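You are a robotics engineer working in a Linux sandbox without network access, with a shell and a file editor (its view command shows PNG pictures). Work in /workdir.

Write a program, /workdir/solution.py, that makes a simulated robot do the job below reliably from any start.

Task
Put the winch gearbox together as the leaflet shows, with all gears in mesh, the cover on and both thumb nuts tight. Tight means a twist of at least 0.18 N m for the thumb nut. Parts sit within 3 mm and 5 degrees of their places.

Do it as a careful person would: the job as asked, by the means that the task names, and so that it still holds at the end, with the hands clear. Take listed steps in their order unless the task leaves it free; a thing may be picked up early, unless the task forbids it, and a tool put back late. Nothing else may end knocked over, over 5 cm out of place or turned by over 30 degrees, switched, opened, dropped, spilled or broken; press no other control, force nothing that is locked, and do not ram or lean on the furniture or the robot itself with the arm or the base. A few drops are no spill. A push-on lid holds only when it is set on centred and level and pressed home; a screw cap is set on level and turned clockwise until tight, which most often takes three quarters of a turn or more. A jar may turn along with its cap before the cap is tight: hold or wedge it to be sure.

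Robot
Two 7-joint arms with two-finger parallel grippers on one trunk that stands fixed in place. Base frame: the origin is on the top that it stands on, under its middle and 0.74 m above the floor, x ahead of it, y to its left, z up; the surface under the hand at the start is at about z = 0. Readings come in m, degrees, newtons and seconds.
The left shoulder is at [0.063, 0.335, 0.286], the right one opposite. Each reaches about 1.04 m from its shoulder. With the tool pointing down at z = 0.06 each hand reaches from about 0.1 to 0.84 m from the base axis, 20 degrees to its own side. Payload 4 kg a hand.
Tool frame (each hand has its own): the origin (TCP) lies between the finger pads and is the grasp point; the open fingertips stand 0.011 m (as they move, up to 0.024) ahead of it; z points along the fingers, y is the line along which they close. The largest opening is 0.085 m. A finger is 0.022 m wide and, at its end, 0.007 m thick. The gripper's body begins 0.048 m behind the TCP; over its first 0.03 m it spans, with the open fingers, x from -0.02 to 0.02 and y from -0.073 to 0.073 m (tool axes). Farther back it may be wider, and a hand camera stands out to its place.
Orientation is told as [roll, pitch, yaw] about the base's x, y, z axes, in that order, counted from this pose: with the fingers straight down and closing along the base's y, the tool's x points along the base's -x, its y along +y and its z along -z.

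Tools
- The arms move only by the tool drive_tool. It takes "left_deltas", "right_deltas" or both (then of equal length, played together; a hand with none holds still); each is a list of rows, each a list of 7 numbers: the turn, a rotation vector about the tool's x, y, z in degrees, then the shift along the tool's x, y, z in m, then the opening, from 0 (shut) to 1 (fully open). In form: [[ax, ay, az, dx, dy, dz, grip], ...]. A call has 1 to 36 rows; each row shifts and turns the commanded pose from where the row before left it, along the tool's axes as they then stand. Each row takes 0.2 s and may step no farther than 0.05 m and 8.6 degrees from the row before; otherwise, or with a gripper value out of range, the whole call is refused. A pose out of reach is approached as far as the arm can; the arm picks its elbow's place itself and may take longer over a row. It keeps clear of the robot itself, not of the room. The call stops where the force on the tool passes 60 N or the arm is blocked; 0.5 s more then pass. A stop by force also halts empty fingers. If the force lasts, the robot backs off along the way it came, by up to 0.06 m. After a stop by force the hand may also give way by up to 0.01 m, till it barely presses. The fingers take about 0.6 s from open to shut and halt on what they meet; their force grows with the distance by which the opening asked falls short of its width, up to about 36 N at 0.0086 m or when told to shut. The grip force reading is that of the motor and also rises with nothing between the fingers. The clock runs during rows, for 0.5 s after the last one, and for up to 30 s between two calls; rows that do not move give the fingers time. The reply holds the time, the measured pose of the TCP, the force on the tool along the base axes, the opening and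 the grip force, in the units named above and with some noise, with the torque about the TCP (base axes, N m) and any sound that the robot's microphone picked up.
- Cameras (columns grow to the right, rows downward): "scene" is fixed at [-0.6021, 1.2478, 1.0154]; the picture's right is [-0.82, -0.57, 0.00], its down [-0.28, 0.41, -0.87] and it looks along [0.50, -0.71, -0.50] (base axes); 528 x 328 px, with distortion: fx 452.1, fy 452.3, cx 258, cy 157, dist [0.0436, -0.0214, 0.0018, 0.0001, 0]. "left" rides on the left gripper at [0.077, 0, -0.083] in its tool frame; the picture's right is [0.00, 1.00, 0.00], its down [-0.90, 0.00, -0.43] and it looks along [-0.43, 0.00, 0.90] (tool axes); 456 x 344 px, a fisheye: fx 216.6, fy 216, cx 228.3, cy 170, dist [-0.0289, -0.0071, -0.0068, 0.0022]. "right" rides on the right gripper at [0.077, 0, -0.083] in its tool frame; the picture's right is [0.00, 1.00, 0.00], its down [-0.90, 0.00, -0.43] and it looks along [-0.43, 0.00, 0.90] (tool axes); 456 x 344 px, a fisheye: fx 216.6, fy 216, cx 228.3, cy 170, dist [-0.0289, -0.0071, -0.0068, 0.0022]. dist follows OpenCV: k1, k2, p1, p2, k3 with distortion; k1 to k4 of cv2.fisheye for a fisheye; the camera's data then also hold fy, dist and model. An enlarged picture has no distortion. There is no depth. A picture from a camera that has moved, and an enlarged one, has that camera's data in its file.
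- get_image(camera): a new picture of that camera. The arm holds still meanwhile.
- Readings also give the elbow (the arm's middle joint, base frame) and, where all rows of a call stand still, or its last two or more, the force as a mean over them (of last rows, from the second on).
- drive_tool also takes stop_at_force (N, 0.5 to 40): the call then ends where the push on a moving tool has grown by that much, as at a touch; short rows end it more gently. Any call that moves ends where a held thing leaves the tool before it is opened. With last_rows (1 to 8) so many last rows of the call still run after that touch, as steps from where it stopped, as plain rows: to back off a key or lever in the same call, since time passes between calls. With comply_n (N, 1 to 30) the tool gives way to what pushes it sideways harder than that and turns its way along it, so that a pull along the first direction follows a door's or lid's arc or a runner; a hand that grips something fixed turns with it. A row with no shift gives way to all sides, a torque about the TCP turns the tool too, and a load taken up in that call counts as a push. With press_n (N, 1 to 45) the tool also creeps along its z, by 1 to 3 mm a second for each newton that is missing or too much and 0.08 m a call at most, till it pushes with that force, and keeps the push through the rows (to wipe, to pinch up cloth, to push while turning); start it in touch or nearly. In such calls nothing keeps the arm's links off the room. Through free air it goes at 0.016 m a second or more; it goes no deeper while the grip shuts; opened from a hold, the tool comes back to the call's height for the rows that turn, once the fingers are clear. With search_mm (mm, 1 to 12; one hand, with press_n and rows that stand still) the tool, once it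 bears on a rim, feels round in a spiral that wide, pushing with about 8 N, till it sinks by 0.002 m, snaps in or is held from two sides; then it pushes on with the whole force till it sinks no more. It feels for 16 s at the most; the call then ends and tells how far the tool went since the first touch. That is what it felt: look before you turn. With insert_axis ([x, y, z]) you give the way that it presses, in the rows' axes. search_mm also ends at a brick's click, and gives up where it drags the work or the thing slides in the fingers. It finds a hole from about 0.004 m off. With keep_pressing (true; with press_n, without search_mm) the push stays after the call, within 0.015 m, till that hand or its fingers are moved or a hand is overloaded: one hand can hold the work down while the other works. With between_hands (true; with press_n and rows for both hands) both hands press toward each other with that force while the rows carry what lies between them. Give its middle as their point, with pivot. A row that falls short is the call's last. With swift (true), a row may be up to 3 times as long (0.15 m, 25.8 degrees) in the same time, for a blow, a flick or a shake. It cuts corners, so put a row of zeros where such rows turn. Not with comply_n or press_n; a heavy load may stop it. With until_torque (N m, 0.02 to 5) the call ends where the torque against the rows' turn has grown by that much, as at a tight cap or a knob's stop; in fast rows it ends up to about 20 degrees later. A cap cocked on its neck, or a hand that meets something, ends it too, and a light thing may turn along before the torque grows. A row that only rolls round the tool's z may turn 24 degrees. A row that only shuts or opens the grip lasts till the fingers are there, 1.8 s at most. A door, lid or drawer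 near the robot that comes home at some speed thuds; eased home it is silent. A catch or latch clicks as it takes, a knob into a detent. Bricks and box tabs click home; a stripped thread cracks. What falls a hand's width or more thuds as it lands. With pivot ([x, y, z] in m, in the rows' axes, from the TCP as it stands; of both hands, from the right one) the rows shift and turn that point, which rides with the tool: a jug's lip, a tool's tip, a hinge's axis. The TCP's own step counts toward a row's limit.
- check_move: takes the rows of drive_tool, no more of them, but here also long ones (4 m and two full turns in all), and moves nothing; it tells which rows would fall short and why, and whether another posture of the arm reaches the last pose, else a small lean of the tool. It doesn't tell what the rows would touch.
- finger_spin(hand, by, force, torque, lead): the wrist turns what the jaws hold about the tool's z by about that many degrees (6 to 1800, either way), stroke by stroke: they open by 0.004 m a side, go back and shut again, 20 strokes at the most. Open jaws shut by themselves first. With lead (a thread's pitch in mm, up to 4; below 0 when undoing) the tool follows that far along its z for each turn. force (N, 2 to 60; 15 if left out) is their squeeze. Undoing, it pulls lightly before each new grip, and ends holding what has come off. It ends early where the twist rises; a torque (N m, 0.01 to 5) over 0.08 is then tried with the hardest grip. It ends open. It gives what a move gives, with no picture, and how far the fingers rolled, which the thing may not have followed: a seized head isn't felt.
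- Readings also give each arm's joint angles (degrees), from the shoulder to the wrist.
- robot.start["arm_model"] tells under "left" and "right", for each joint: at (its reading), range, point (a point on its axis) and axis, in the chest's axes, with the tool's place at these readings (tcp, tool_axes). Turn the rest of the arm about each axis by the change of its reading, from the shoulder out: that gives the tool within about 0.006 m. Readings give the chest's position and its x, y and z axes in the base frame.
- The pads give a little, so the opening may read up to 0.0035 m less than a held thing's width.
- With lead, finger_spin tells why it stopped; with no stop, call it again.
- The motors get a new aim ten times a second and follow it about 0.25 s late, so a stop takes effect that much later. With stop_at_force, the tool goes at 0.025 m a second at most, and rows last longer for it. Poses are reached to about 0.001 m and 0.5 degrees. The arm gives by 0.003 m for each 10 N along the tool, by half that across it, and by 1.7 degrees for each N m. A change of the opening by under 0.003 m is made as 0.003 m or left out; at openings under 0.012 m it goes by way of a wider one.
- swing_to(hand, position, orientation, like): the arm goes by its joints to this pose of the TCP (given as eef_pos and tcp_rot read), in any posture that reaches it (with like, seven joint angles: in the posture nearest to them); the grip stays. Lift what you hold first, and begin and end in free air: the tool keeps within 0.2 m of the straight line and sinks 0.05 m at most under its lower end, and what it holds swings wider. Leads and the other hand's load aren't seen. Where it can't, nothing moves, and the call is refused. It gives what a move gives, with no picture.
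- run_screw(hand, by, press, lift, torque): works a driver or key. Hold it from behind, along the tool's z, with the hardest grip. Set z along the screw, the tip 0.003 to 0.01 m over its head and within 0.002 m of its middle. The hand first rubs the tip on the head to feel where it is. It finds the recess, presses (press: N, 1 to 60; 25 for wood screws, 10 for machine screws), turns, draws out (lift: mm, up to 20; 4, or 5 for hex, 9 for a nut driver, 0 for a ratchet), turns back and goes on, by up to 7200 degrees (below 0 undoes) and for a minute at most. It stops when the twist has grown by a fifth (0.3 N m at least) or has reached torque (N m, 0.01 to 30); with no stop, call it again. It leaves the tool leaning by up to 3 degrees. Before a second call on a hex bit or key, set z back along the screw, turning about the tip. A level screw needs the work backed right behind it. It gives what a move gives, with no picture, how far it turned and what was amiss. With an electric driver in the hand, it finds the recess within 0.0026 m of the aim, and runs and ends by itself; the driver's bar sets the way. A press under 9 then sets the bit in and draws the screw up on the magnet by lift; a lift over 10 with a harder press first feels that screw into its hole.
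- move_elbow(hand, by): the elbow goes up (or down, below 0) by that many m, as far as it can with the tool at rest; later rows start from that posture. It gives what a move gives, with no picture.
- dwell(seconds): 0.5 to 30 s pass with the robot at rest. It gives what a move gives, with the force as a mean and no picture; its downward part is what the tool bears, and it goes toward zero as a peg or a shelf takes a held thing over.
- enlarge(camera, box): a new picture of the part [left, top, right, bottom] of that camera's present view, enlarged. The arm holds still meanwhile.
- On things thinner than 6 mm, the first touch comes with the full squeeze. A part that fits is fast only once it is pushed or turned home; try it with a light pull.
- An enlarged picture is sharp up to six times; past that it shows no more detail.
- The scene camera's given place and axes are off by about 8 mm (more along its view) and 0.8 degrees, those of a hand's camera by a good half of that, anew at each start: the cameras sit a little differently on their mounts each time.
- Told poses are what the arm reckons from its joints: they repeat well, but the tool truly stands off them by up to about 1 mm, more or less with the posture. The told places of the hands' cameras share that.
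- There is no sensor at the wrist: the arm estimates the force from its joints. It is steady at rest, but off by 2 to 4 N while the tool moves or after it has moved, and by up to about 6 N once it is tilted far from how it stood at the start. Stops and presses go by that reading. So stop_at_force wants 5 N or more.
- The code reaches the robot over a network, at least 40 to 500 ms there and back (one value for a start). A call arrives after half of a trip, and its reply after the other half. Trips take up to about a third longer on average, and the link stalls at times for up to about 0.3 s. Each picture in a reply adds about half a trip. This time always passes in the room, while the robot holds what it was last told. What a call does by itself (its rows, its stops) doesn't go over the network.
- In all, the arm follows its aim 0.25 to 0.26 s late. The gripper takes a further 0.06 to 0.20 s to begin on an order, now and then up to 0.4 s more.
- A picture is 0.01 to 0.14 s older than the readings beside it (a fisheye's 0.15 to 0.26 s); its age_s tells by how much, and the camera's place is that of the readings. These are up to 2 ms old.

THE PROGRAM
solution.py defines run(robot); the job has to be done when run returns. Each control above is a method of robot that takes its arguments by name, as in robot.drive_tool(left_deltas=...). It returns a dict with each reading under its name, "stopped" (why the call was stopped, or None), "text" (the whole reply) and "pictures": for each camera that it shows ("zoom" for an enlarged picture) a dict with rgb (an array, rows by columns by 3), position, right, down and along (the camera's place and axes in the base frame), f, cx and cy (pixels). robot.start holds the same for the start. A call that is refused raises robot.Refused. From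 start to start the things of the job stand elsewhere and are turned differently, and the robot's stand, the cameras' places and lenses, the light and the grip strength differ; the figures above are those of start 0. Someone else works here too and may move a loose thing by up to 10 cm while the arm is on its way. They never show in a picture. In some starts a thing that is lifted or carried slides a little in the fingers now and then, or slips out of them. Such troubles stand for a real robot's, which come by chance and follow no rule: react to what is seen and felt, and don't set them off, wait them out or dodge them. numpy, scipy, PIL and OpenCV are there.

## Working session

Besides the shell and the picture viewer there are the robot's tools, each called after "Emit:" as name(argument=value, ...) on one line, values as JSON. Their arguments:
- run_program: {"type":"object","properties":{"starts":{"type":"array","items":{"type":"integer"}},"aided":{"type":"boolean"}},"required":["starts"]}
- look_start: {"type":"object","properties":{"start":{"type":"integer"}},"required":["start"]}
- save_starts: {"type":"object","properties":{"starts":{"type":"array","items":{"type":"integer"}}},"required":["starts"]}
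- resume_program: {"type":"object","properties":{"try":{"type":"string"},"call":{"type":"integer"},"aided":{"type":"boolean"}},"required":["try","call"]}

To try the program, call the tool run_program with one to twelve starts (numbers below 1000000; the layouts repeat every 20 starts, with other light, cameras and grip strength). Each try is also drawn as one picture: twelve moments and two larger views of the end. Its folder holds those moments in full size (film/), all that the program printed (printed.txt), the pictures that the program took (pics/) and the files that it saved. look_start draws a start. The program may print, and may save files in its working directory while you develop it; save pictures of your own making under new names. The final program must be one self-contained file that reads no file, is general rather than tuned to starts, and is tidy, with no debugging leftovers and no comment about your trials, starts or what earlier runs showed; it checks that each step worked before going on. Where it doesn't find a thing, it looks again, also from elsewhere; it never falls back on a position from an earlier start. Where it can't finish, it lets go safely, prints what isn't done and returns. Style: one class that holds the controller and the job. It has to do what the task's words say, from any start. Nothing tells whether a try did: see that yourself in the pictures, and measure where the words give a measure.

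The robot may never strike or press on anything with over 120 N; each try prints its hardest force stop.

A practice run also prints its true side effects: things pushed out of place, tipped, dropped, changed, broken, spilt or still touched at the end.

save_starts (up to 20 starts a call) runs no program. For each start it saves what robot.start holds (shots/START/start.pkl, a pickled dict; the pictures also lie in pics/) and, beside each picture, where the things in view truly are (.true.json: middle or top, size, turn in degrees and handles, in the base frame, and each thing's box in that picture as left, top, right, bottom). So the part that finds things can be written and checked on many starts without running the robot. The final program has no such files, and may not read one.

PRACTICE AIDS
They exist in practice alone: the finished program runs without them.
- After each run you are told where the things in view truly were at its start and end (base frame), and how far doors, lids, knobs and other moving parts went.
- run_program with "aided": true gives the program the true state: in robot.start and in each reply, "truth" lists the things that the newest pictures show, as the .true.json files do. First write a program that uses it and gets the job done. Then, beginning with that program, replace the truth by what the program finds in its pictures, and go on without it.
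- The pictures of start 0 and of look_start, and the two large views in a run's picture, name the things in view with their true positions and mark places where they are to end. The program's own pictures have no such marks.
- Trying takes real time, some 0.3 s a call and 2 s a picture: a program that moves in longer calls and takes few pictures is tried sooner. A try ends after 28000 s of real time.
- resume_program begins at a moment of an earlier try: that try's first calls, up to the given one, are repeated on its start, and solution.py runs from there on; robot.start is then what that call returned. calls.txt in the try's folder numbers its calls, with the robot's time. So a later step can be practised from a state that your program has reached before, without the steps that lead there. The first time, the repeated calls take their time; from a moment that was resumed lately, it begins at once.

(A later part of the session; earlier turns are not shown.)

```bash
cd /workdir/runs; wc 018_start2*/log.txt; ls -la 018_start21/tape.pkl; tail -1 018_start21/log.txt 018_start29/log.txt 2>/dev/null; cut -c1-170 018_start29/log.txt | head -150
```

```text
   899  14405  84081 018_start21/log.txt
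   538   8158  47573 018_start29/log.txt
  1437  22563 131654 total
-rw-r--r-- 1 agent agent 89577926 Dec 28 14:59 018_start21/tape.pkl
   0    0.0 cwd /workdir/runs/018_start29
   0    0.0 > prepare
  24   31.6  > find_case (. .)
  24   31.6  < find_case True
  24   31.6  > calibrate left
  32   50.4   best calibrate case [0.3397 -0.1547 0.0127 h-0.3 t0.9] s0.73 TRUE d[-2.7, -4.9, -9.3] dyaw 89.7 tilt 0
  32   50.4   best calibrate case [0.3457 -0.1545 0.0131 h-0.4 t0.6] s0.73 TRUE d[3.5, -4.8, -8.9] dyaw 89.6 tilt 0
  32   50.4   best calibrate case [0.3417 -0.1490 -0.0040 h-3.1 t0.6] s0.34 TRUE d[0.0, 1.0, -26.0] dyaw 86.9 tilt 0
  32   50.4   best calibrate case [0.3466 -0.1485 0.0133 h-0.3 t0.3] s0.76 TRUE d[4.7, 1.4, -8.7] dyaw 89.7 tilt 0
  32   50.4   mount left [-1.   6.1  3.7] [0.34 0.36 0.2 ] case [0.3421 -0.1500 0.0120 h-0.3 t0.0] TRUE d[0.1, 0.0, -10.0] dyaw 89.7 tilt 0
  32   50.4  < calibrate True
  32   50.4  > calibrate right
  41   69.6   best calibrate case [0.3412 -0.1399 0.0207 h-0.9 t0.4] s0.75 TRUE d[-1.0, 10.2, -1.3] dyaw 89.1 tilt 0
  41   69.6   best calibrate case [0.3510 -0.1446 0.0194 h0.8 t2.2] s0.49 TRUE d[7.9, 5.8, -2.6] dyaw -89.2 tilt 0
  41   69.6   best calibrate case [0.3519 -0.1547 0.0205 h-0.9 t0.5] s0.82 TRUE d[9.7, -4.8, -1.5] dyaw 89.1 tilt 0
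  41   69.6   best calibrate case [0.3523 -0.1520 0.0182 h-1.0 t0.3] s0.77 TRUE d[10.4, -2.1, -3.8] dyaw 89.0 tilt 0
  41   69.6   mount right [-0.6  3.6 11.6] [-0.33  0.3  -0.42] case [0.3438 -0.1493 0.0120 h-0.4 t0.0] TRUE d[1.8, 0.7, -10.0] dyaw 89.6 tilt 0
  41   69.6  < calibrate True
  41   69.6  > find_board (. .)
  41   69.6   best find_board board [0.3143 -0.1507 0.0000 h-0.3 t0.0] s0.85 TRUE d[2.3, -0.7, 0.0] dyaw 89.7 tilt 0
  41   69.6  < find_board True
  41   69.6  case [0.3438 -0.1493 0.0120 h-0.4 t0.0] board [0.3143 -0.1507 0.0000 h-0.3 t0.0]
  41   69.6  loose ring[0.3401 0.0421 0.0131 h-0.7 t0.2] s0.82 TRUE d[4.1, -0.9, 1.1] dyaw 3.6 tilt 0
  41   69.6  loose cover[0.2457 -0.4337 0.0140 h1.4 t0.9] s0.84 TRUE d[0.7, 0.6, 1.9] dyaw -0.6 tilt 0
  41   69.6  loose nut[0.1478 -0.2745 0.0007 h-0.4 t23.4] s0.78 TRUE d[-2.3, 0.7, -0.5] dyaw 108.6 tilt 0
  41   69.6  loose nut[0.1299 -0.2268 0.0001 h0.0 t6.9] s0.74 TRUE d[1.2, 2.3, -0.6] dyaw 103.0 tilt 0
  41   69.6  loose planet[0.3289 0.1511 0.0122 h11.2 t1.4] s0.68 TRUE d[0.7, -1.6, -0.4] dyaw 0.2 tilt 0
  41   69.6  loose sun[0.2250 -0.1130 0.0121 h-0.2 t1.2] s0.60 TRUE d[2.9, 0.3, -0.5] dyaw -0.2 tilt 0
  41   69.6  loose planet[0.1659 0.1160 0.0018 h-2.4 t20.1] s0.52 TRUE d[2.4, 4.6, -5.7] dyaw 3.6 tilt 20
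  41   69.6  loose nut[0.1683 0.0935 0.0129 h0.0 t25.4] s0.39 TRUE d[42.2, 322.2, 11.6] dyaw 103.0 tilt 0
  41   69.6  loose planet[0.4534 0.1838 0.0017 h3.1 t29.5] s0.38 TRUE d[2.0, -3.6, -8.6] dyaw 4.1 tilt 28
  41   69.6  loose nut[0.2018 0.3379 -0.0000 h-0.0 t2.1] s0.28 TRUE d[72.5, 567.8, -0.6] dyaw 103.0 tilt 0
  41   69.6  loose sun[0.1705 -0.2719 0.0000 h15.5 t7.3] s0.21 TRUE d[-50.5, -160.3, -12.7] dyaw -14.5 tilt 0
  41   69.6  loose nut[0.3191 0.2787 0.0009 h1.5 t23.5] s0.20 TRUE d[188.5, 511.2, -0.3] dyaw 104.5 tilt 0
  41   69.6  loose nut[0.0773 0.0062 0.0008 h0.3 t25.2] s0.16 TRUE d[-50.9, 239.2, -0.5] dyaw 103.3 tilt 0
  41   69.6  loose nut[0.1952 0.2763 0.0009 h-0.2 t30.1] s0.16 TRUE d[69.1, 508.7, -0.7] dyaw 102.8 tilt 0
  41   69.6 > fit_in ring gear
  41   69.6  > examine right ring[0.3401 0.0421 0.0131 h-0.7 t0.2] s0.82
  45   83.8   best examine ring [0.3372 0.0438 0.0124 h-0.9 t0.4] s0.81 TRUE d[1.2, 0.8, 0.4] dyaw 3.4 tilt 0
  45   83.8  < examine True
  45   83.8  > pick_up right ring[0.3372 0.0438 0.0120 h-0.9 t0.0] s0.81
  45   83.8   > choose right <9288> ring[0.3372 0.0438 0.0120 h-0.9 t0.0] s0.81
  46   83.8   < choose opt c0.0 [0.2892 0.0725 0.0435 az59.1 t0.0]
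  47   88.2   - drive_ r 1  [0.3358, 0.0621, 0.2297] F [-0.9, 0.0, 1.9] gap 0.0264 0.0 
  49   91.0   best pick_up ring [0.3370 0.0436 0.0131 h-0.9 t0.0] s0.56 TRUE d[1.0, 0.6, 1.1] dyaw 3.4 tilt 0
  51   95.7   - drive_ r 11 {'stop_at_force': 8} [0.2895, 0.0726, 0.045] F [0.0, 0.7, 3.7] gap 0.0264 0.0 
  52   97.2   - drive_ r 1  [0.2894, 0.0727, 0.0452] F [-0.3, 1.1, 4.1] gap 0.0121 35.9 
  54  100.4   - drive_ r 5  [0.2889, 0.0731, 0.15] F [-1.5, 0.7, 0.7] gap 0.0 25.4 stopped in row 4 (right hand): the held thing left the tool; the commanded pose is now 
  54  100.4   > survey
  75  122.9    > find_case (. .)
  75  122.9    < find_case True
  75  122.9    case [0.3450 -0.1502 0.0120 h-0.3 t0.0] board [0.3143 -0.1507 0.0000 h-0.3 t0.0]
  75  122.9    loose ring[0.3271 0.0661 0.0153 h4.0 t0.2] s0.74 TRUE d[0.1, -0.9, 3.3] dyaw -3.7 tilt 0
  75  122.9    loose cover[0.2458 -0.4338 0.0137 h1.6 t0.8] s0.84 TRUE d[0.9, 0.3, 1.6] dyaw -0.4 tilt 0
  75  122.9    loose nut[0.1551 -0.2731 -0.0000 h-0.0 t3.8] s0.78 TRUE d[1.9, 1.4, -0.6] dyaw 109.0 tilt 0
  75  122.9    loose nut[0.1306 -0.2268 0.0001 h-0.0 t7.4] s0.71 TRUE d[1.8, 2.3, -0.5] dyaw 103.0 tilt 0
  75  122.9    loose planet[0.3283 0.1504 0.0123 h11.2 t2.3] s0.64 TRUE d[0.1, -2.1, -0.3] dyaw 0.2 tilt 0
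  75  122.9    loose sun[0.2252 -0.1127 0.0120 h29.2 t0.6] s0.62 TRUE d[3.2, 0.4, -0.6] dyaw -0.8 tilt 0
  75  122.9    loose planet[0.1609 0.1088 0.0019 h17.4 t19.0] s0.49 TRUE d[-2.5, -3.3, -5.5] dyaw -0.6 tilt 20
  75  122.9    loose planet[0.4531 0.1833 0.0017 h4.3 t29.1] s0.34 TRUE d[1.6, -4.3, -8.6] dyaw 5.3 tilt 28
  75  122.9    loose nut[0.2036 0.3320 0.0009 h-0.3 t26.1] s0.27 TRUE d[72.2, 564.3, -0.5] dyaw 102.7 tilt 0
  75  122.9    loose nut[0.1874 0.2886 0.0009 h-0.8 t32.4] s0.25 TRUE d[59.8, 522.3, -0.9] dyaw 102.2 tilt 0
  75  122.9    loose nut[0.1913 0.3146 0.0009 h-0.8 t23.3] s0.19 TRUE d[64.8, 543.0, -0.4] dyaw 102.2 tilt 0
  75  122.9    loose nut[0.3313 0.2850 0.0009 h0.2 t36.9] s0.18 TRUE d[198.3, 513.1, -1.2] dyaw 103.2 tilt 0
  75  122.9    loose nut[0.0640 0.0094 0.0009 h0.0 t31.8] s0.15 TRUE d[-61.2, 240.0, -0.8] dyaw 103.0 tilt 0
  75  122.9  < pick_up False
  75  122.9  > examine left ring[0.3271 0.0661 0.0153 h4.0 t0.2] s0.74
  79  140.4   best examine ring [0.3268 0.0667 0.0118 h2.7 t0.4] s0.84 TRUE d[-0.2, -0.3, -0.2] dyaw 3.6 tilt 0
  79  140.4  < examine True
  79  140.4  > pick_up left ring[0.3269 0.0666 0.0120 h2.7 t0.0] s0.84
  79  140.4   > choose left <9288> ring[0.3269 0.0666 0.0120 h2.7 t0.0] s0.84
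  80  140.4   < choose opt c0.0 [0.3608 0.1112 0.0435 az-37.3 t0.0]
  81  144.6   - drive_ l 1  [0.3473, 0.0688, 0.2293] F [0.0, 0.3, -2.0] gap 0.0268 0.1 
  83  147.5   best pick_up ring [0.3266 0.0674 0.0130 h2.5 t0.0] s0.71 TRUE d[-0.4, 0.4, 1.0] dyaw 3.4 tilt 0
  85  152.1   - drive_ l 11 {'stop_at_force': 8} [0.36, 0.1116, 0.045] F [-0.5, -0.9, -0.1] gap 0.0268 0.0 
  86  153.4   - drive_ l 1  [0.361, 0.1112, 0.0451] F [2.7, -0.7, -0.1] gap 0.0121 35.7 
  89  157.2   best in_hand ring [0.3257 0.0696 0.1147 h0.6 t2.6] s0.38 TRUE d[-0.5, 0.3, 4.7] dyaw -4.1 tilt 6
  89  157.2   best in_hand ring [0.3257 0.0696 0.1147 h0.6 t2.6] s0.38 TRUE d[-0.5, 0.3, 4.7] dyaw -4.1 tilt 6
  89  157.2   hold [-2.2 54.6 35.1] lean [2.4 0.3] h 38.1
  89  157.2  < pick_up True
  89  157.2  > insert ring gear
  89  157.2   > choose left <36>
  90  157.2   < choose opt c0.0 [0.3660 -0.0983 0.0727 az-20.0 t2.5]
  90  157.2   > come_over ring gear 5.9341
  92  160.9    best in_hand ring [0.3462 -0.1498 0.0978 h18.6 t2.2] s0.39 TRUE d[0.1, -0.0, 3.8] dyaw -4.1 tilt 5
  92  160.9    best in_hand ring [0.3462 -0.1498 0.0978 h18.6 t2.2] s0.39 TRUE d[0.1, -0.0, 3.8] dyaw -4.1 tilt 5
  92  160.9    hold [-2.1 53.9 37.5] lean [4.6 0. ] h 38.3
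  93  160.9    best check_case case [0.3415 -0.1499 0.0120 h0.3 t0.0] s0.57 TRUE d[-0.5, 0.1, -10.0] dyaw -89.7 tilt 0
  94  163.3   < come_over True
  96  165.5   best in_hand ring [0.3411 -0.1491 0.0485 h17.7 t2.3] s0.65 TRUE d[-0.1, 0.7, 1.5] dyaw 3.6 tilt 3
  96  165.5   hold [-2.2 53.2 39.2] lean [ 6.9 -0.5] h 37.8
  97  165.5   best check_case case [0.3417 -0.1492 0.0120 h0.2 t0.0] s0.56 TRUE d[-0.3, 0.8, -10.0] dyaw -89.8 tilt 0
  99  167.7   best in_hand ring [0.3421 -0.1498 0.0517 h17.6 t0.2] s0.63 TRUE d[0.1, 0.2, 1.7] dyaw -4.1 tilt 1
  99  167.7   hold [-2.5 53.2 39.7] lean [ 7.  -0.5] h 37.8
 100  167.7   best check_case case [0.3415 -0.1492 0.0120 h0.3 t0.0] s0.58 TRUE d[-0.5, 0.8, -10.0] dyaw -89.7 tilt 0
 102  172.8   - drive_ l 8 {'stop_at_force': 10} [0.3639, -0.0963, 0.0739] F [2.0, 0.6, 0.0] gap 0.0123 35.9 
 102  172.8   > let_go left 0.0185
 103  174.8    - drive_ l 1  [0.3637, -0.0962, 0.0739] F [0.1, 0.2, -0.6] gap 0.0187 0.0 
 105  178.4  > seated left ring gear
 105  178.4   > inspect left ring gear
 107  181.9    best check_case case [0.3424 -0.1498 0.0120 h-0.3 t0.0] s0.67 TRUE d[0.4, 0.2, -10.0] dyaw 89.7 tilt 0
 110  186.2    best check_case case [0.3422 -0.1497 0.0120 h-0.3 t0.0] s0.62 TRUE d[0.2, 0.3, -10.0] dyaw 89.7 tilt 0
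 111  186.2    best inspect ring [0.3418 -0.1503 0.0409 h0.6 t0.1] s0.78 TRUE d[-0.2, -0.3, 0.9] dyaw 3.6 tilt 0
 111  186.2   < inspect [-0.0003 -0.0006 0.0289 h0.9 t0.1]
 111  186.2  < seated True
 111  186.2 > fit_in planet gear 1
 111  186.2  > examine left planet[0.3283 0.1504 0.0123 h11.2 t2.3] s0.64
 115  194.7   best examine planet [0.3277 0.1527 0.0116 h11.0 t1.3] s0.82 TRUE d[-0.3, -0.0, -1.0] dyaw -0.0 tilt 0
 115  194.7   best examine sun [0.3371 0.1583 0.0098 h5.8 t19.7] s0.28 TRUE d[111.3, 268.9, -3.5] dyaw 5.8 tilt 0
 115  194.7   best examine nut [0.3299 0.1559 0.0408 az0.1 t21.3] s0.45 TRUE d[200.9, 383.2, 25.9] dyaw 100.3 tilt 0
 115  194.7  < examine True
 115  194.7  > pick_up left planet[0.3278 0.1530 0.0120 h10.9 t0.0] s0.82
 115  194.7   > choose left <10584> planet[0.3278 0.1530 0.0120 h10.9 t0.0] s0.82
 116  194.7   < choose opt c0.0 [0.3278 0.1530 0.0535 az-29.1 t0.0]
 117  204.2   - drive_ l 1  [0.3476, 0.1562, 0.2304] F [0.4, 0.0, -1.5] gap 0.0367 0.1 
 119  207.1   best pick_up planet [0.3276 0.1535 0.0124 h10.8 t0.0] s0.66 TRUE d[-0.4, 0.5, -0.2] dyaw -0.2 tilt 0
 121  211.6   - drive_ l 11 {'stop_at_force': 8} [0.3275, 0.1535, 0.054] F [0.2, -1.5, -1.1] gap 0.0367 0.0 
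 122  212.9   - drive_ l 1  [0.3274, 0.1533, 0.0541] F [-0.5, -1.7, -1.1] gap 0.022 35.7 
 125  216.5   best in_hand planet [0.3286 0.1535 0.1103 h10.6 t1.9] s0.40 TRUE d[0.6, 0.9, 1.7] dyaw -0.4 tilt 0
 125  216.5   best in_hand planet [0.3285 0.1536 0.1095 h13.2 t2.8] s0.46 TRUE d[0.1, 1.1, 0.8] dyaw 2.2 tilt 0
 125  216.5   hold [ 0.9 -0.3 40.8] lean [-1.  -2.6] h 42.2
 125  216.5  < pick_up True
 125  216.5  > insert planet gear 1
 125  216.5   > choose left <36>
 126  216.5   < choose opt c0.0 [0.3757 -0.1512 0.0808 az-52.0 t2.8]
 126  216.5   > come_over planet gear 1 5.2360
 128  220.6    best in_hand planet [0.3759 -0.1511 0.1005 h-12.5 t0.5] s0.40 TRUE d[0.8, -0.1, 0.9] dyaw -0.5 tilt 3
 128  220.6    best in_hand planet [0.3758 -0.1510 0.1003 h-12.4 t0.3] s0.41 TRUE d[0.7, 0.0, 0.7] dyaw -0.4 tilt 3
 128  220.6    hold [ 1.4 -0.4 41. ] lean [-0.7 -2.8] h 39.6
 129  220.6    best check_case case [0.3422 -0.1495 0.0120 h-0.2 t0.0] s0.72 TRUE d[0.2, 0.5, -10.0] dyaw 89.8 tilt 0
 130  223.1   < come_over True
 132  224.8   best in_hand planet [0.3747 -0.1482 0.0705 h-9.9 t0.8] s0.46 TRUE d[-0.2, 0.7, 0.9] dyaw -0.9 tilt 3
 132  224.8   best in_hand planet [0.3741 -0.1476 0.0707 h-9.7 t3.6] s0.49 TRUE d[-0.3, 0.8, 1.1] dyaw -0.7 tilt 3
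 132  224.8   hold [-0.3 -0.5 41.3] lean [-0.9  0.9] h 39.9
 133  224.8   best check_case case [0.3421 -0.1492 0.0120 h-0.1 t0.0] s0.69 TRUE d[0.1, 0.8, -10.0] dyaw 89.9 tilt 0
 135  232.6   - drive_ l 21 {'stop_at_force': 10} [0.375, -0.1498, 0.0827] F [-1.3, 3.7, 2.9] gap 0.022 35.6 
 135  232.6   > let_go left 0.0290
 136  234.1    - drive_ l 1  [0.375, -0.1499, 0.0827] F [-0.8, -0.4, -0.4] gap 0.0293 0.0 
 138  237.7  > seated left planet gear 1
 138  237.7   > inspect left planet gear 1
 140  240.2    best check_case case [0.3420 -0.1494 0.0120 h-0.3 t0.0] s0.71 TRUE d[-0.0, 0.6, -10.0] dyaw 89.7 tilt 0
 143  244.6    best check_case case [0.3419 -0.1498 0.0120 h-0.5 t0.0] s0.60 TRUE d[-0.1, 0.2, -10.0] dyaw 89.5 tilt 0
 144  244.6    best inspect planet [0.3756 -0.1503 0.0413 h14.9 t1.1] s0.74 TRUE d[-0.2, -0.2, 0.6] dyaw -0.1 tilt 0
 144  244.6   < inspect [0.0337 -0.0002 0.0293 h15.4 t1.1]
 145  244.6   best seated ring [0.3414 -0.1500 0.0400 h0.6 t0.0] s0.76 TRUE d[-0.6, 0.0, 0.0] dyaw 3.6 tilt 0
 145  244.6  < seated True
 145  244.6 > fit_in planet gear 2
 146  251.8  > examine right planet[0.1609 0.1088 0.0019 h17.4 t19.0] s0.49
 150  261.3   best examine planet [0.1648 0.1133 0.0077 h19.2 t19.0] s0.68 TRUE d[1.4, 1.2, 0.4] dyaw 1.2 tilt 20
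 150  261.3   best examine sun [0.1668 0.1177 0.0012 h7.4 t22.2] s0.24 TRUE d[-60.0, 228.9, -12.3] dyaw 7.4 tilt 0
```

View /workdir/runs/018_start21/film.png

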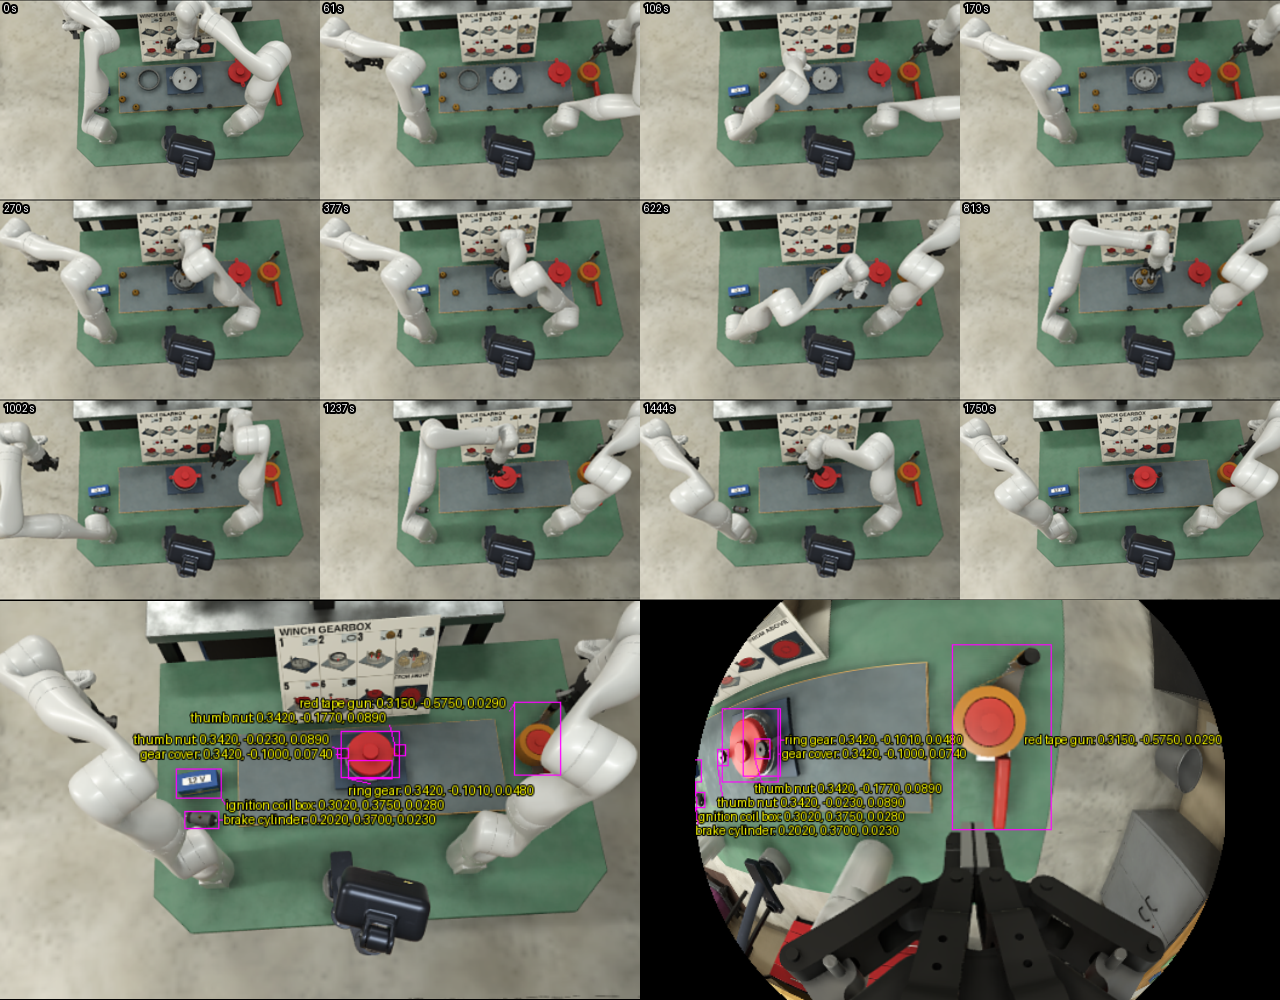

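```bash
cd /workdir/runs; for s in 21 29; do tail -n1 018_start$s/log.txt; ls -la --time-style=full-iso 018_start$s/tape.pkl; awk '{print $NF}' 018_start$s/calls.txt | sort | uniq -c; done; grep -vE "loose|check_case|hold \[|examine (sun|nut|planet) .*s0\.[0-4]|choose (left|right)|< examine True|let_go|< come_over True|> inspect|find_case|- drive_ . 1  " 018_start29/log.txt | sed -n '78,400p' | cut -c1-175
```

```text
 916 1750.2 END real 9922 s cpu 309 s mem 239 MB
-rw-r--r-- 1 agent agent 89577926 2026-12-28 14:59:04.092466896 +0000 018_start21/tape.pkl
     36 check_move
    535 drive_tool
    345 enlarge
 514  888.3 END real 4113 s cpu 160 s mem 243 MB
-rw-r--r-- 1 agent agent 62784818 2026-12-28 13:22:18.796266821 +0000 018_start29/tape.pkl
     38 check_move
    274 drive_tool
    202 enlarge
 150  261.3   best examine planet [0.1648 0.1133 0.0077 h19.2 t19.0] s0.68 TRUE d[1.4, 1.2, 0.4] dyaw 1.2 tilt 20
 150  261.3  > pick_up right planet[0.1648 0.1133 0.0077 h19.2 t19.0] s0.68
 151  261.3   < choose opt c1.0 [0.1545 0.1141 0.0477 az18.7 t10.0]
 154  276.8   best pick_up planet [0.1643 0.1133 0.0077 h18.8 t19.0] s0.57 TRUE d[0.9, 1.2, 0.3] dyaw 0.8 tilt 20
 156  281.3   - drive_ r 11 {'stop_at_force': 8} [0.1546, 0.1148, 0.0482] F [-1.4, 1.0, 2.7] gap 0.0367 0.2 
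 160  286.4   best in_hand planet [0.1651 0.1143 0.1109 h18.0 t22.3] s0.53 TRUE d[1.0, 1.4, 1.3] dyaw 0.0 tilt 20
 160  286.4   best in_hand planet [0.1651 0.1145 0.1109 h41.0 t22.2] s0.54 TRUE d[1.0, 1.4, 1.3] dyaw -1.0 tilt 20
 160  286.4  < pick_up True
 160  286.4  > insert planet gear 2
 161  286.4   < choose opt c0.0 [0.3277 -0.1249 0.0804 az-55.3 t12.9]
 161  286.4   > come_over planet gear 2 5.2360
 163  291.1    best in_hand planet [0.3252 -0.1193 0.0999 h-30.5 t0.3] s0.53 TRUE d[2.2, -0.4, 1.3] dyaw -2.5 tilt 2
 163  291.1    best in_hand planet [0.3252 -0.1194 0.1000 h-30.8 t0.2] s0.53 TRUE d[2.3, -0.5, 1.4] dyaw -2.8 tilt 2
 167  295.4   best in_hand planet [0.3259 -0.1214 0.0707 h-32.1 t0.8] s0.48 TRUE d[2.1, -0.5, 1.1] dyaw -1.1 tilt 2
 167  295.4   best in_hand planet [0.3261 -0.1216 0.0707 h-29.2 t0.3] s0.53 TRUE d[2.1, -0.5, 1.1] dyaw 1.8 tilt 2
 170  298.0   best in_hand planet [0.3277 -0.1200 0.0706 h-34.6 t0.4] s0.48 TRUE d[1.7, -0.1, 1.0] dyaw 0.4 tilt 2
 170  298.0   best in_hand planet [0.3277 -0.1201 0.0707 h-34.1 t0.5] s0.51 TRUE d[1.8, -0.2, 1.1] dyaw 0.9 tilt 2
 173  305.9   - drive_ r 22 {'stop_at_force': 10} [0.328, -0.1261, 0.082] F [-1.1, -0.6, 4.3] gap 0.0216 35.7 stopped in row 22 (right hand): the force on the tool changed by 
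 176  311.1  > seated right planet gear 2
 182  318.5    best inspect planet [0.3266 -0.1200 0.0415 h13.4 t1.4] s0.77 TRUE d[1.5, 0.3, 0.9] dyaw -0.6 tilt 0
 182  318.5   < inspect [-0.0170 0.0295 0.0295 h13.8 t1.4]
 183  318.5   best seated ring [0.3431 -0.1496 0.0400 h8.9 t0.0] s0.59 TRUE d[1.1, 0.4, 0.0] dyaw -4.2 tilt 0
 183  318.5   best seated planet [0.3772 -0.1504 0.0400 h14.6 t0.0] s0.56 TRUE d[1.2, -0.4, -0.6] dyaw -0.4 tilt 0
 183  318.5  < seated True
 183  318.5 > fit_in planet gear 3
 184  324.1  > examine left planet[0.4531 0.1833 0.0017 h4.3 t29.1] s0.34
 188  331.7   best examine planet [0.4508 0.1868 0.0089 h2.2 t27.5] s0.78 TRUE d[-1.0, -0.1, -1.2] dyaw 3.2 tilt 28
 188  331.7  > pick_up left planet[0.4508 0.1868 0.0089 h2.2 t27.5] s0.78
 189  331.7   < choose opt c0.0 [0.4700 0.1872 0.0457 az-57.8 t27.5]
 192  346.6   best pick_up planet [0.4509 0.1877 0.0094 h2.3 t27.5] s0.56 TRUE d[-0.9, 0.8, -0.8] dyaw 3.3 tilt 28
 194  351.2   - drive_ l 11 {'stop_at_force': 8} [0.4701, 0.1882, 0.0458] F [0.1, 0.2, -0.8] gap 0.0372 0.1 
 198  356.1   best in_hand planet [0.4515 0.1876 0.1139 h3.5 t27.2] s0.40 TRUE d[0.6, 1.1, 0.8] dyaw 4.5 tilt 28
 198  356.1   best in_hand planet [0.4514 0.1875 0.1138 h4.3 t27.2] s0.41 TRUE d[0.5, 1.1, 0.7] dyaw 5.3 tilt 28
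 198  356.1  < pick_up True
 198  356.1  > insert planet gear 3
 199  356.1    - check_move: left hand would fall short: row 4, 5, 6, 7, 8, 9 (row 4: joint 1 at its end (1 is at the shoulder); short by 0.027 m and 9.0 degrees; another post
 200  356.1    - check_move: left hand would fall short: row 4, 5, 6, 7, 8 (row 4: joint 1 at its end (1 is at the shoulder); short by 0.069 m and 19.0 degrees; another postur
 201  356.1    - check_move: left hand would fall short: row 5, 6, 7, 8, 9, 10 (row 5: joint 1 at its end (1 is at the shoulder); short by 0.054 m and 21.0 degrees; another po
 202  356.1    - check_move: left hand would fall short: row 5, 6, 7, 8, 9, 10 (row 5: joint 1 at its end (1 is at the shoulder); short by 0.055 m and 22.0 degrees; another po
 203  356.1    - check_move: left hand would fall short: row 4, 5, 6, 7, 8 (row 4: joint 1 at its end (1 is at the shoulder); short by 0.073 m and 17.0 degrees; another postur
 204  356.1    - check_move: left hand would fall short: row 4, 5, 6, 7, 8 (row 4: joint 1 at its end (1 is at the shoulder); short by 0.071 m and 20.0 degrees; another postur
 205  356.1    - check_move: left hand would fall short: row 4, 5, 6, 7, 8, 9 (row 4: joint 1 at its end (1 is at the shoulder); short by 0.03 m and 11.0 degrees; another post
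 206  356.1    - check_move: left hand would fall short: row 4, 5, 6, 7, 8 (row 4: joint 1 at its end (1 is at the shoulder); short by 0.071 m and 15.0 degrees; another postur
 207  356.1    - check_move: left hand would fall short: row 4, 5, 6, 7, 8 (row 4: joint 1 at its end (1 is at the shoulder); short by 0.078 m and 6.0 degrees; another posture
 208  356.1    - check_move: left hand would fall short: row 4, 5, 6, 7, 8 (row 4: joint 1 at its end (1 is at the shoulder); short by 0.078 m and 6.0 degrees; another posture
 209  356.1    - check_move: left hand would fall short: row 4, 5, 6, 7, 8 (row 4: joint 1 at its end (1 is at the shoulder); short by 0.077 m and 9.0 degrees; another posture
 210  356.1    - check_move: left hand would fall short: row 4, 5, 6, 7, 8 (row 4: joint 1 at its end (1 is at the shoulder); short by 0.077 m and 8.0 degrees; another posture
 211  356.1    - check_move: left hand would fall short: row 4, 5, 6, 7, 8 (row 4: joint 1 at its end (1 is at the shoulder); short by 0.075 m and 13.0 degrees; another postur
 212  356.1    - check_move: left hand would fall short: row 4, 5, 6, 7, 8 (row 4: joint 1 at its end (1 is at the shoulder); short by 0.075 m and 11.0 degrees; another postur
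 212  356.1  > set_down
 213  356.1   < choose opt c0.4 [0.3958 0.1482 0.0524 az-31.5 t1.8]
 215  364.0   best in_hand planet [0.3956 0.1489 0.0467 h28.9 t0.4] s0.42 TRUE d[-0.4, 0.9, 0.1] dyaw -0.1 tilt 3
 215  364.0   best in_hand planet [0.3955 0.1489 0.0467 h29.0 t0.7] s0.42 TRUE d[-0.4, 0.9, 0.1] dyaw -0.0 tilt 3
 216  369.4   - drive_ l 20 {'stop_at_force': 8} [0.397, 0.1483, 0.0539] F [-0.3, -2.4, -2.1] gap 0.0216 36.0 
 220  378.8  > examine right planet[0.3968 0.1491 0.0131 h29.0 t0.7] s1.00
 224  388.0   best examine planet [0.3978 0.1484 0.0121 h5.4 t1.4] s0.83 TRUE d[0.8, 0.7, -0.5] dyaw -0.6 tilt 0
 224  388.0  > pick_up right planet[0.3977 0.1488 0.0120 h5.3 t0.0] s0.83
 225  388.0   < choose opt c0.0 [0.3977 0.1488 0.0535 az55.3 t0.0]
 228  401.4   best pick_up planet [0.3973 0.1490 0.0126 h5.3 t0.0] s0.73 TRUE d[0.3, 1.0, -0.0] dyaw -0.7 tilt 0
 230  406.0   - drive_ r 11 {'stop_at_force': 8} [0.3973, 0.1494, 0.054] F [1.2, -0.6, 1.2] gap 0.0372 0.0 
 234  411.0   best in_hand planet [0.3980 0.1500 0.1092 h5.8 t1.6] s0.53 TRUE d[1.1, 1.6, 1.6] dyaw -0.2 tilt 0
 234  411.0   best in_hand planet [0.3981 0.1499 0.1095 h7.1 t0.2] s0.56 TRUE d[1.2, 1.9, 1.9] dyaw 1.1 tilt 0
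 234  411.0  < pick_up True
 234  411.0  > insert planet gear 3
 235  411.0   < choose opt c0.0 [0.3257 -0.1798 0.0805 az86.1 t0.3]
 235  411.0   > come_over planet gear 3 1.3963
 237  415.4    best in_hand planet [0.3258 -0.1782 0.0996 h36.1 t3.0] s0.49 TRUE d[1.6, 1.1, 1.0] dyaw 0.1 tilt 1
 237  415.4    best in_hand planet [0.3258 -0.1782 0.0996 h36.1 t3.0] s0.49 TRUE d[1.6, 1.1, 1.0] dyaw 0.1 tilt 1
 241  419.6   best in_hand planet [0.3266 -0.1780 0.0714 h38.8 t0.5] s0.50 TRUE d[0.7, 1.0, 0.8] dyaw 0.8 tilt 3
 241  419.6   best in_hand planet [0.3266 -0.1781 0.0721 h39.2 t2.8] s0.53 TRUE d[0.8, 1.6, 1.5] dyaw 1.2 tilt 3
 244  422.2   best in_hand planet [0.3267 -0.1780 0.0712 h37.6 t0.5] s0.52 TRUE d[1.8, 2.1, 1.6] dyaw 0.6 tilt 0
 244  422.2   best in_hand planet [0.3267 -0.1780 0.0713 h37.7 t0.5] s0.52 TRUE d[1.8, 2.1, 1.7] dyaw 0.7 tilt 0
 247  430.6   - drive_ r 22 {'stop_at_force': 10} [0.3258, -0.1784, 0.0821] F [-0.9, 0.6, 6.1] gap 0.0211 35.5 
 250  435.9  > seated right planet gear 3
 256  444.0    best inspect planet [0.3267 -0.1789 0.0406 h12.1 t0.6] s0.76 TRUE d[1.8, 0.2, 0.0] dyaw 0.1 tilt 0
 256  444.0   < inspect [-0.0173 -0.0299 0.0286 h12.4 t0.6]
 257  444.0   best seated ring [0.3437 -0.1492 0.0400 h17.4 t0.0] s0.67 TRUE d[1.7, 0.8, 0.0] dyaw -4.3 tilt 0
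 257  444.0   best seated planet [0.3779 -0.1498 0.0400 h14.6 t0.0] s0.72 TRUE d[1.9, 0.2, -0.6] dyaw -0.4 tilt 0
 257  444.0   best seated planet [0.3270 -0.1196 0.0400 h13.2 t0.0] s0.90 TRUE d[2.0, 0.4, -0.6] dyaw -0.8 tilt 0
 257  444.0  < seated True
 257  444.0 > fit_in sun gear
 257  444.0  > examine right sun[0.2252 -0.1127 0.0120 h29.2 t0.6] s0.62
 261  453.8   best examine sun [0.2234 -0.1123 0.0127 h-0.2 t0.4] s0.77 TRUE d[1.4, 0.8, 0.1] dyaw -0.2 tilt 0
 261  453.8  > pick_up right sun[0.2233 -0.1123 0.0120 h-0.3 t0.0] s0.77
 262  453.8   < choose opt c0.0 [0.2233 -0.1123 0.0535 az49.7 t0.0]
 265  467.6   best pick_up sun [0.2231 -0.1122 0.0124 h-0.1 t0.0] s0.63 TRUE d[1.1, 0.8, -0.2] dyaw -0.1 tilt 0
 267  472.3   - drive_ r 11 {'stop_at_force': 8} [0.2232, -0.1129, 0.0533] F [-0.1, -1.7, 2.4] gap 0.0341 0.1 
 271  477.2   best in_hand sun [0.2235 -0.1116 0.1108 h0.5 t0.6] s0.52 TRUE d[1.6, 1.3, 2.2] dyaw -0.5 tilt 1
 271  477.2   best in_hand sun [0.2232 -0.1117 0.1103 h27.7 t1.0] s0.59 TRUE d[1.3, 1.1, 1.7] dyaw -3.3 tilt 1
 271  477.2  < pick_up True
 271  477.2  > insert sun gear
 272  477.2   < choose opt c0.0 [0.3441 -0.1490 0.0802 az-25.5 t0.9]
 272  477.2   > come_over sun gear 5.5851
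 274  481.6    best in_hand sun [0.3446 -0.1485 0.1009 h-44.7 t0.3] s0.48 TRUE d[1.7, 0.5, 1.3] dyaw -0.7 tilt 1
 274  481.6    best in_hand sun [0.3442 -0.1484 0.1002 h-46.3 t0.2] s0.49 TRUE d[1.2, 0.6, 0.6] dyaw -2.3 tilt 1
 278  485.9   best in_hand sun [0.3435 -0.1488 0.0715 h-47.3 t0.7] s0.50 TRUE d[1.6, 1.3, 0.9] dyaw -2.3 tilt 0
 278  485.9   best in_hand sun [0.3428 -0.1489 0.0710 h-45.8 t1.6] s0.46 TRUE d[1.1, 1.3, 0.4] dyaw -0.8 tilt 0
 281  493.9   - drive_ r 21 {'stop_at_force': 10} [0.3429, -0.15, 0.0814] F [-1.8, 1.8, 8.1] gap 0.0185 35.3 
 284  499.8  > seated right sun gear
 290  505.7    best inspect sun [0.3432 -0.1495 0.0406 h14.3 t0.3] s0.64 TRUE d[1.2, 0.6, 0.0] dyaw -0.7 tilt 0
 290  505.7   < inspect [-0.0004 -0.0003 0.0286 h14.7 t0.3]
 290  505.7  < seated True
 290  505.7 > fit_in cover
 290  505.7  > examine right cover[0.2458 -0.4338 0.0137 h1.6 t0.8] s0.84
 294  516.2   best examine cover [0.2464 -0.4339 0.0126 h1.9 t0.8] s0.83 TRUE d[1.6, 0.2, 0.5] dyaw -0.1 tilt 0
 294  516.2  > pick_up right cover[0.2464 -0.4338 0.0120 h1.7 t0.0] s0.83
 295  516.2   < choose opt c1.2 [0.2470 -0.4370 0.0567 az-78.3 t10.0]
 298  524.4   best pick_up cover [0.2468 -0.4344 0.0126 h2.1 t0.0] s0.76 TRUE d[1.8, -0.4, 0.5] dyaw 0.1 tilt 0
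 300  529.0   - drive_ r 11 {'stop_at_force': 8} [0.2476, -0.4376, 0.0581] F [-0.3, -0.2, 3.1] gap 0.0587 0.1 
 302  532.3   - drive_ r 7  [0.2476, -0.4383, 0.0774] F [-2.5, -0.2, 2.5] gap 0.0073 2.5 stopped in row 6 (right hand): the held thing left the tool; the commanded pose is now
 303  534.0   > survey
 324  556.0    case [0.3445 -0.1501 0.0120 h-0.3 t0.0] board [0.3143 -0.1507 0.0000 h-0.3 t0.0]
 324  556.0  < pick_up False
 324  556.0  > examine right cover[0.2464 -0.4330 0.0134 h0.2 t0.6] s0.84
 328  570.1   best examine cover [0.2476 -0.4329 0.0126 h0.4 t0.6] s0.83 TRUE d[1.8, 0.1, 0.5] dyaw -0.6 tilt 0
 328  570.1  > pick_up right cover[0.2476 -0.4328 0.0120 h0.2 t0.0] s0.83
 329  570.1   < choose opt c1.2 [0.2482 -0.4361 0.0567 az-79.8 t10.0]
 332  578.2   best pick_up cover [0.2477 -0.4333 0.0125 h0.7 t0.0] s0.77 TRUE d[1.7, -0.3, 0.4] dyaw -0.3 tilt 0
 334  582.8   - drive_ r 11 {'stop_at_force': 8} [0.2483, -0.4365, 0.0576] F [-0.5, 1.4, 2.3] gap 0.0596 0.1 
 340  588.4   best in_hand cover [0.2489 -0.4322 0.1053 h0.3 t0.5] s0.60 TRUE d[2.0, -0.1, 1.2] dyaw -0.7 tilt 0
 340  588.4  < pick_up True
 340  588.4  > insert cover
 341  588.4   < choose opt c0.0 [0.3488 -0.1513 0.1012 az9.7 t10.5]
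 341  588.4   > come_over cover 0.0000
 345  594.3    best in_hand cover [0.3458 -0.1508 0.1003 h89.9 t2.6] s0.61 TRUE d[1.6, 1.1, 2.2] dyaw -0.1 tilt 0
 351  598.8   best in_hand cover [0.3447 -0.1501 0.0816 h89.6 t0.7] s0.58 TRUE d[1.8, 1.1, 1.5] dyaw -0.4 tilt 3
 351  598.8   best in_hand cover [0.3447 -0.1501 0.0816 h89.6 t0.7] s0.58 TRUE d[1.8, 1.1, 1.5] dyaw -0.4 tilt 3
 354  609.0   - drive_ r 17 {'stop_at_force': 10} [0.3446, -0.1497, 0.1028] F [0.8, 2.4, 4.0] gap 0.0431 35.5 
 357  614.6  > seated right cover
 363  621.3    best inspect cover [0.3431 -0.1495 0.0575 h89.1 t0.2] s0.73 TRUE d[2.1, 0.5, 0.4] dyaw -0.9 tilt 0
 363  621.3   < inspect [-0.0008 -0.0004 0.0455 h89.3 t0.2]
 363  621.3  < seated True
 363  621.3 > fit_in thumb nut 1
 363  621.3  > examine right nut[0.1476 -0.2757 0.0007 h0.4 t23.8] s0.81
 367  630.3   best examine nut [0.1537 -0.2741 -0.0005 h-0.0 t1.6] s0.68 TRUE d[0.8, 0.8, -1.1] dyaw 109.0 tilt 0
 367  630.3  > pick_up right nut[0.1542 -0.2743 0.0000 h-0.0 t0.0] s0.68
 368  630.3   < choose opt c4.8 [0.1606 -0.2731 0.0288 az10.0 t30.0]
 371  644.1   best pick_up nut [0.1547 -0.2740 0.0005 h0.0 t0.0] s0.48 TRUE d[1.7, 1.0, -0.1] dyaw 109.0 tilt 0
 373  648.6   - drive_ r 11 {'stop_at_force': 8} [0.1614, -0.2728, 0.0289] F [-1.3, -1.6, 3.8] gap 0.0416 0.0 
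 377  654.1   best in_hand nut [0.1565 -0.2737 0.1228 h-1.8 t1.9] s0.76 TRUE d[3.4, 1.5, 1.2] dyaw 108.2 tilt 1
 377  654.1  < pick_up True
 377  654.1  > set_down
 378  654.1   < choose opt c1.7 [0.3569 -0.3937 0.0402 az-17.9 t30.0]
 380  659.2   best in_hand nut [0.3528 -0.3892 0.0472 h-30.1 t0.6] s0.77 TRUE d[3.8, -0.2, 1.6] dyaw 107.9 tilt 0
 381  664.3   - drive_ r 20 {'stop_at_force': 8} [0.3578, -0.3934, 0.0412] F [-0.2, -1.1, 3.2] gap 0.0268 35.9 
 384  669.4  > examine right nut[0.3536 -0.3904 0.0140 h-30.1 t0.5] s1.00
 388  676.7   best examine nut [0.3513 -0.3889 0.0124 h0.0 t3.8] s0.71 TRUE d[1.4, 0.6, -0.2] dyaw 138.0 tilt 0
 388  676.7  > pick_up right nut[0.3515 -0.3900 0.0120 h0.0 t0.0] s0.71
 389  676.7   < choose opt c0.0 [0.3515 -0.3900 0.0415 az-10.0 t0.0]
 392  689.6   best pick_up nut [0.3510 -0.3894 0.0123 h0.0 t0.0] s0.67 TRUE d[1.0, 0.6, -0.3] dyaw 138.0 tilt 0
 394  694.2   - drive_ r 11 {'stop_at_force': 8} [0.352, -0.3897, 0.0427] F [-0.3, -0.7, 2.5] gap 0.042 0.0 
 398  700.0   best in_hand nut [0.3533 -0.3887 0.1228 h-0.1 t1.4] s0.55 TRUE d[3.1, 0.4, 3.2] dyaw 137.9 tilt 1
 398  700.0   best in_hand nut [0.3525 -0.3886 0.1224 h0.4 t2.2] s0.71 TRUE d[2.8, 0.5, 2.7] dyaw 138.4 tilt 1
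 398  700.0  < pick_up True
 398  700.0  > insert thumb nut 1
 399  700.0   < choose opt c0.0 [0.3436 -0.0738 0.1096 az40.0 t2.3]
 399  700.0   > come_over thumb nut 1 0.6981
 401  704.2    best in_hand nut [0.3455 -0.0713 0.1000 h50.8 t3.8] s0.64 TRUE d[2.1, 2.4, 3.4] dyaw 139.8 tilt 2
 405  707.9   best in_hand nut [0.3439 -0.0721 0.0944 h50.7 t0.3] s0.63 TRUE d[2.9, 1.9, 3.8] dyaw 139.7 tilt 2
 408  713.1   - drive_ r 10 {'stop_at_force': 10} [0.3437, -0.072, 0.1125] F [-1.0, 0.6, 3.6] gap 0.0264 35.3 stopped in row 9 (right hand): the force on the tool changed by a
 411  716.1   best in_hand nut [0.3443 -0.0726 0.0930 h50.4 t1.2] s0.68 TRUE d[2.4, 1.5, 2.4] dyaw 141.4 tilt 0
 414  721.3   - drive_ r 9 {'stop_at_force': 10} [0.3429, -0.0725, 0.1127] F [-1.5, -0.1, 11.8] gap 0.0264 36.2 
 417  724.3   best in_hand nut [0.3437 -0.0721 0.0933 h50.4 t2.0] s0.58 TRUE d[2.9, 1.7, 2.7] dyaw 142.4 tilt 0
 417  724.3   best in_hand nut [0.3431 -0.0729 0.0925 h49.8 t2.2] s0.75 TRUE d[2.3, 1.3, 1.9] dyaw 141.8 tilt 0
 420  728.9   - drive_ r 10 {'stop_at_force': 10} [0.3423, -0.0732, 0.1128] F [-0.4, 2.4, 2.9] gap 0.0264 36.1 stopped in row 7 (right hand): the force on the tool changed by 
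 423  733.7  > seated right thumb nut 1
 429  740.5    best inspect nut [0.3434 -0.0723 0.0830 h-0.5 t0.7] s0.59 TRUE d[1.3, 0.7, 1.4] dyaw 91.5 tilt 0
 429  740.5   < inspect [-0.0001 0.0775 0.0710 h-0.0 t0.7]
 429  740.5  < seated True
 429  740.5 > tighten thumb nut 1
 429  740.5 > fit_in thumb nut 2
 429  740.5  > examine right nut[0.1284 -0.2255 0.0008 h0.0 t15.4] s0.77
 433  748.9   best examine nut [0.1300 -0.2282 0.0003 h0.2 t2.5] s0.70 TRUE d[1.1, 1.5, -0.3] dyaw 103.2 tilt 0
 433  748.9  > pick_up right nut[0.1302 -0.2290 0.0000 h0.2 t0.0] s0.70
 434  748.9   < choose opt c4.8 [0.1335 -0.2233 0.0288 az60.2 t30.0]
 437  762.1   best pick_up nut [0.1303 -0.2288 0.0004 h0.2 t0.0] s0.47 TRUE d[1.3, 1.2, -0.2] dyaw 103.2 tilt 0
 439  766.7   - drive_ r 11 {'stop_at_force': 8} [0.1336, -0.2232, 0.0297] F [-1.4, -0.4, 2.7] gap 0.0411 0.1 
 443  771.6   best in_hand nut [0.1324 -0.2284 0.1229 h-0.5 t0.5] s0.71 TRUE d[2.3, 2.6, 1.3] dyaw 102.5 tilt 0
 443  771.6  < pick_up True
 443  771.6  > set_down
 444  771.6   < choose opt c1.4 [0.3577 -0.3129 0.0401 az-29.1 t30.0]
 446  779.0   best in_hand nut [0.3545 -0.3083 0.0460 h-90.3 t2.6] s0.68 TRUE d[4.2, -1.2, 1.4] dyaw 102.7 tilt 2
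 447  783.9   - drive_ r 19 {'stop_at_force': 8} [0.3578, -0.3113, 0.0429] F [-0.8, 0.8, 6.2] gap 0.026 35.8 
 450  789.1  > examine right nut[0.3551 -0.3079 0.0141 h-90.2 t2.4] s1.00
 454  796.2   best examine nut [0.3506 -0.3063 0.0125 h-0.0 t6.2] s0.69 TRUE d[0.4, 0.4, -0.1] dyaw -167.0 tilt 0
 454  796.2  > pick_up right nut[0.3506 -0.3063 0.0125 h-0.0 t6.2] s0.69
 455  796.2   < choose opt c0.0 [0.3537 -0.3074 0.0419 az-20.0 t6.2]
 458  810.7   best pick_up nut [0.3510 -0.3063 0.0127 h-0.1 t6.2] s0.59 TRUE d[0.7, 0.5, 0.1] dyaw -167.1 tilt 0
 460  815.2   - drive_ r 11 {'stop_at_force': 8} [0.3547, -0.3076, 0.042] F [-1.9, -0.7, 2.6] gap 0.0411 0.0 
 464  820.3   best in_hand nut [0.3528 -0.3055 0.1215 h-0.3 t1.9] s0.75 TRUE d[2.1, 0.5, 1.9] dyaw -167.3 tilt 0
 464  820.3  < pick_up True
 464  820.3  > insert thumb nut 2
 465  820.3   < choose opt c0.0 [0.3439 -0.2278 0.1102 az20.0 t4.6]
 465  820.3   > come_over thumb nut 2 0.3491
 467  823.6    best in_hand nut [0.3422 -0.2276 0.1002 h39.9 t1.0] s0.71 TRUE d[2.3, 1.3, 1.6] dyaw -167.1 tilt 2
 471  827.1   best in_hand nut [0.3447 -0.2266 0.0952 h40.7 t3.0] s0.61 TRUE d[3.3, 1.2, 2.6] dyaw -166.3 tilt 2
 474  832.6   - drive_ r 10 {'stop_at_force': 10} [0.346, -0.2256, 0.1125] F [-1.1, 1.0, 1.1] gap 0.0268 35.7 stopped in row 9 (right hand): the force on the tool changed by a
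 477  835.6   best in_hand nut [0.3434 -0.2267 0.0924 h40.5 t1.8] s0.73 TRUE d[2.6, 1.4, 1.8] dyaw -168.5 tilt 0
 480  840.8   - drive_ r 10 {'stop_at_force': 10} [0.3449, -0.2261, 0.1127] F [-1.8, 0.3, 2.2] gap 0.0264 35.5 stopped in row 9 (right hand): the force on the tool changed by 
 483  844.0   best in_hand nut [0.3453 -0.2267 0.0952 h39.8 t1.7] s0.63 TRUE d[3.1, 1.3, 2.6] dyaw -172.2 tilt 0
 486  849.2   - drive_ r 9 {'stop_at_force': 10} [0.3454, -0.2261, 0.1128] F [0.2, 0.6, 3.4] gap 0.0264 36.0 stopped in row 8 (right hand): the force on the tool changed by as
 489  852.2   best in_hand nut [0.3438 -0.2268 0.0937 h39.6 t1.7] s0.63 TRUE d[3.6, 1.1, 3.1] dyaw -172.4 tilt 0
 492  857.5   - drive_ r 9 {'stop_at_force': 10} [0.3459, -0.2261, 0.1129] F [-1.5, 0.0, 2.0] gap 0.0264 35.8 stopped in row 9 (right hand): the force on the tool changed by a
 495  860.5   best in_hand nut [0.3442 -0.2267 0.0944 h39.3 t2.0] s0.66 TRUE d[3.0, 1.2, 2.8] dyaw -172.7 tilt 0
 498  864.9   - drive_ r 10 {'stop_at_force': 10} [0.3442, -0.2274, 0.1201] F [-0.8, 0.6, 3.4] gap 0.0264 35.6 stopped in row 4 (right hand): the force on the tool changed by 
 501  867.4   best in_hand nut [0.3414 -0.2278 0.0923 h39.3 t3.5] s0.75 TRUE d[1.8, 1.4, 1.7] dyaw -172.7 tilt 2
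 504  872.3   - drive_ r 10 {'stop_at_force': 10} [0.3452, -0.2267, 0.1131] F [-2.5, 0.8, 4.9] gap 0.0264 35.9 stopped in row 9 (right hand): the force on the tool changed by 
 507  877.3  > seated right thumb nut 2
 513  884.3    best inspect nut [0.3443 -0.2264 0.0839 h-0.4 t1.1] s0.51 TRUE d[2.1, 0.6, 1.3] dyaw 147.6 tilt 0
 513  884.3   < inspect [0.0004 -0.0778 0.0719 h-0.0 t1.1]
 513  884.3  < seated True
 513  884.3 > tighten thumb nut 2
 513  884.3 > clear_hands
 514  888.3 END real 4113 s cpu 160 s mem 243 MB
```

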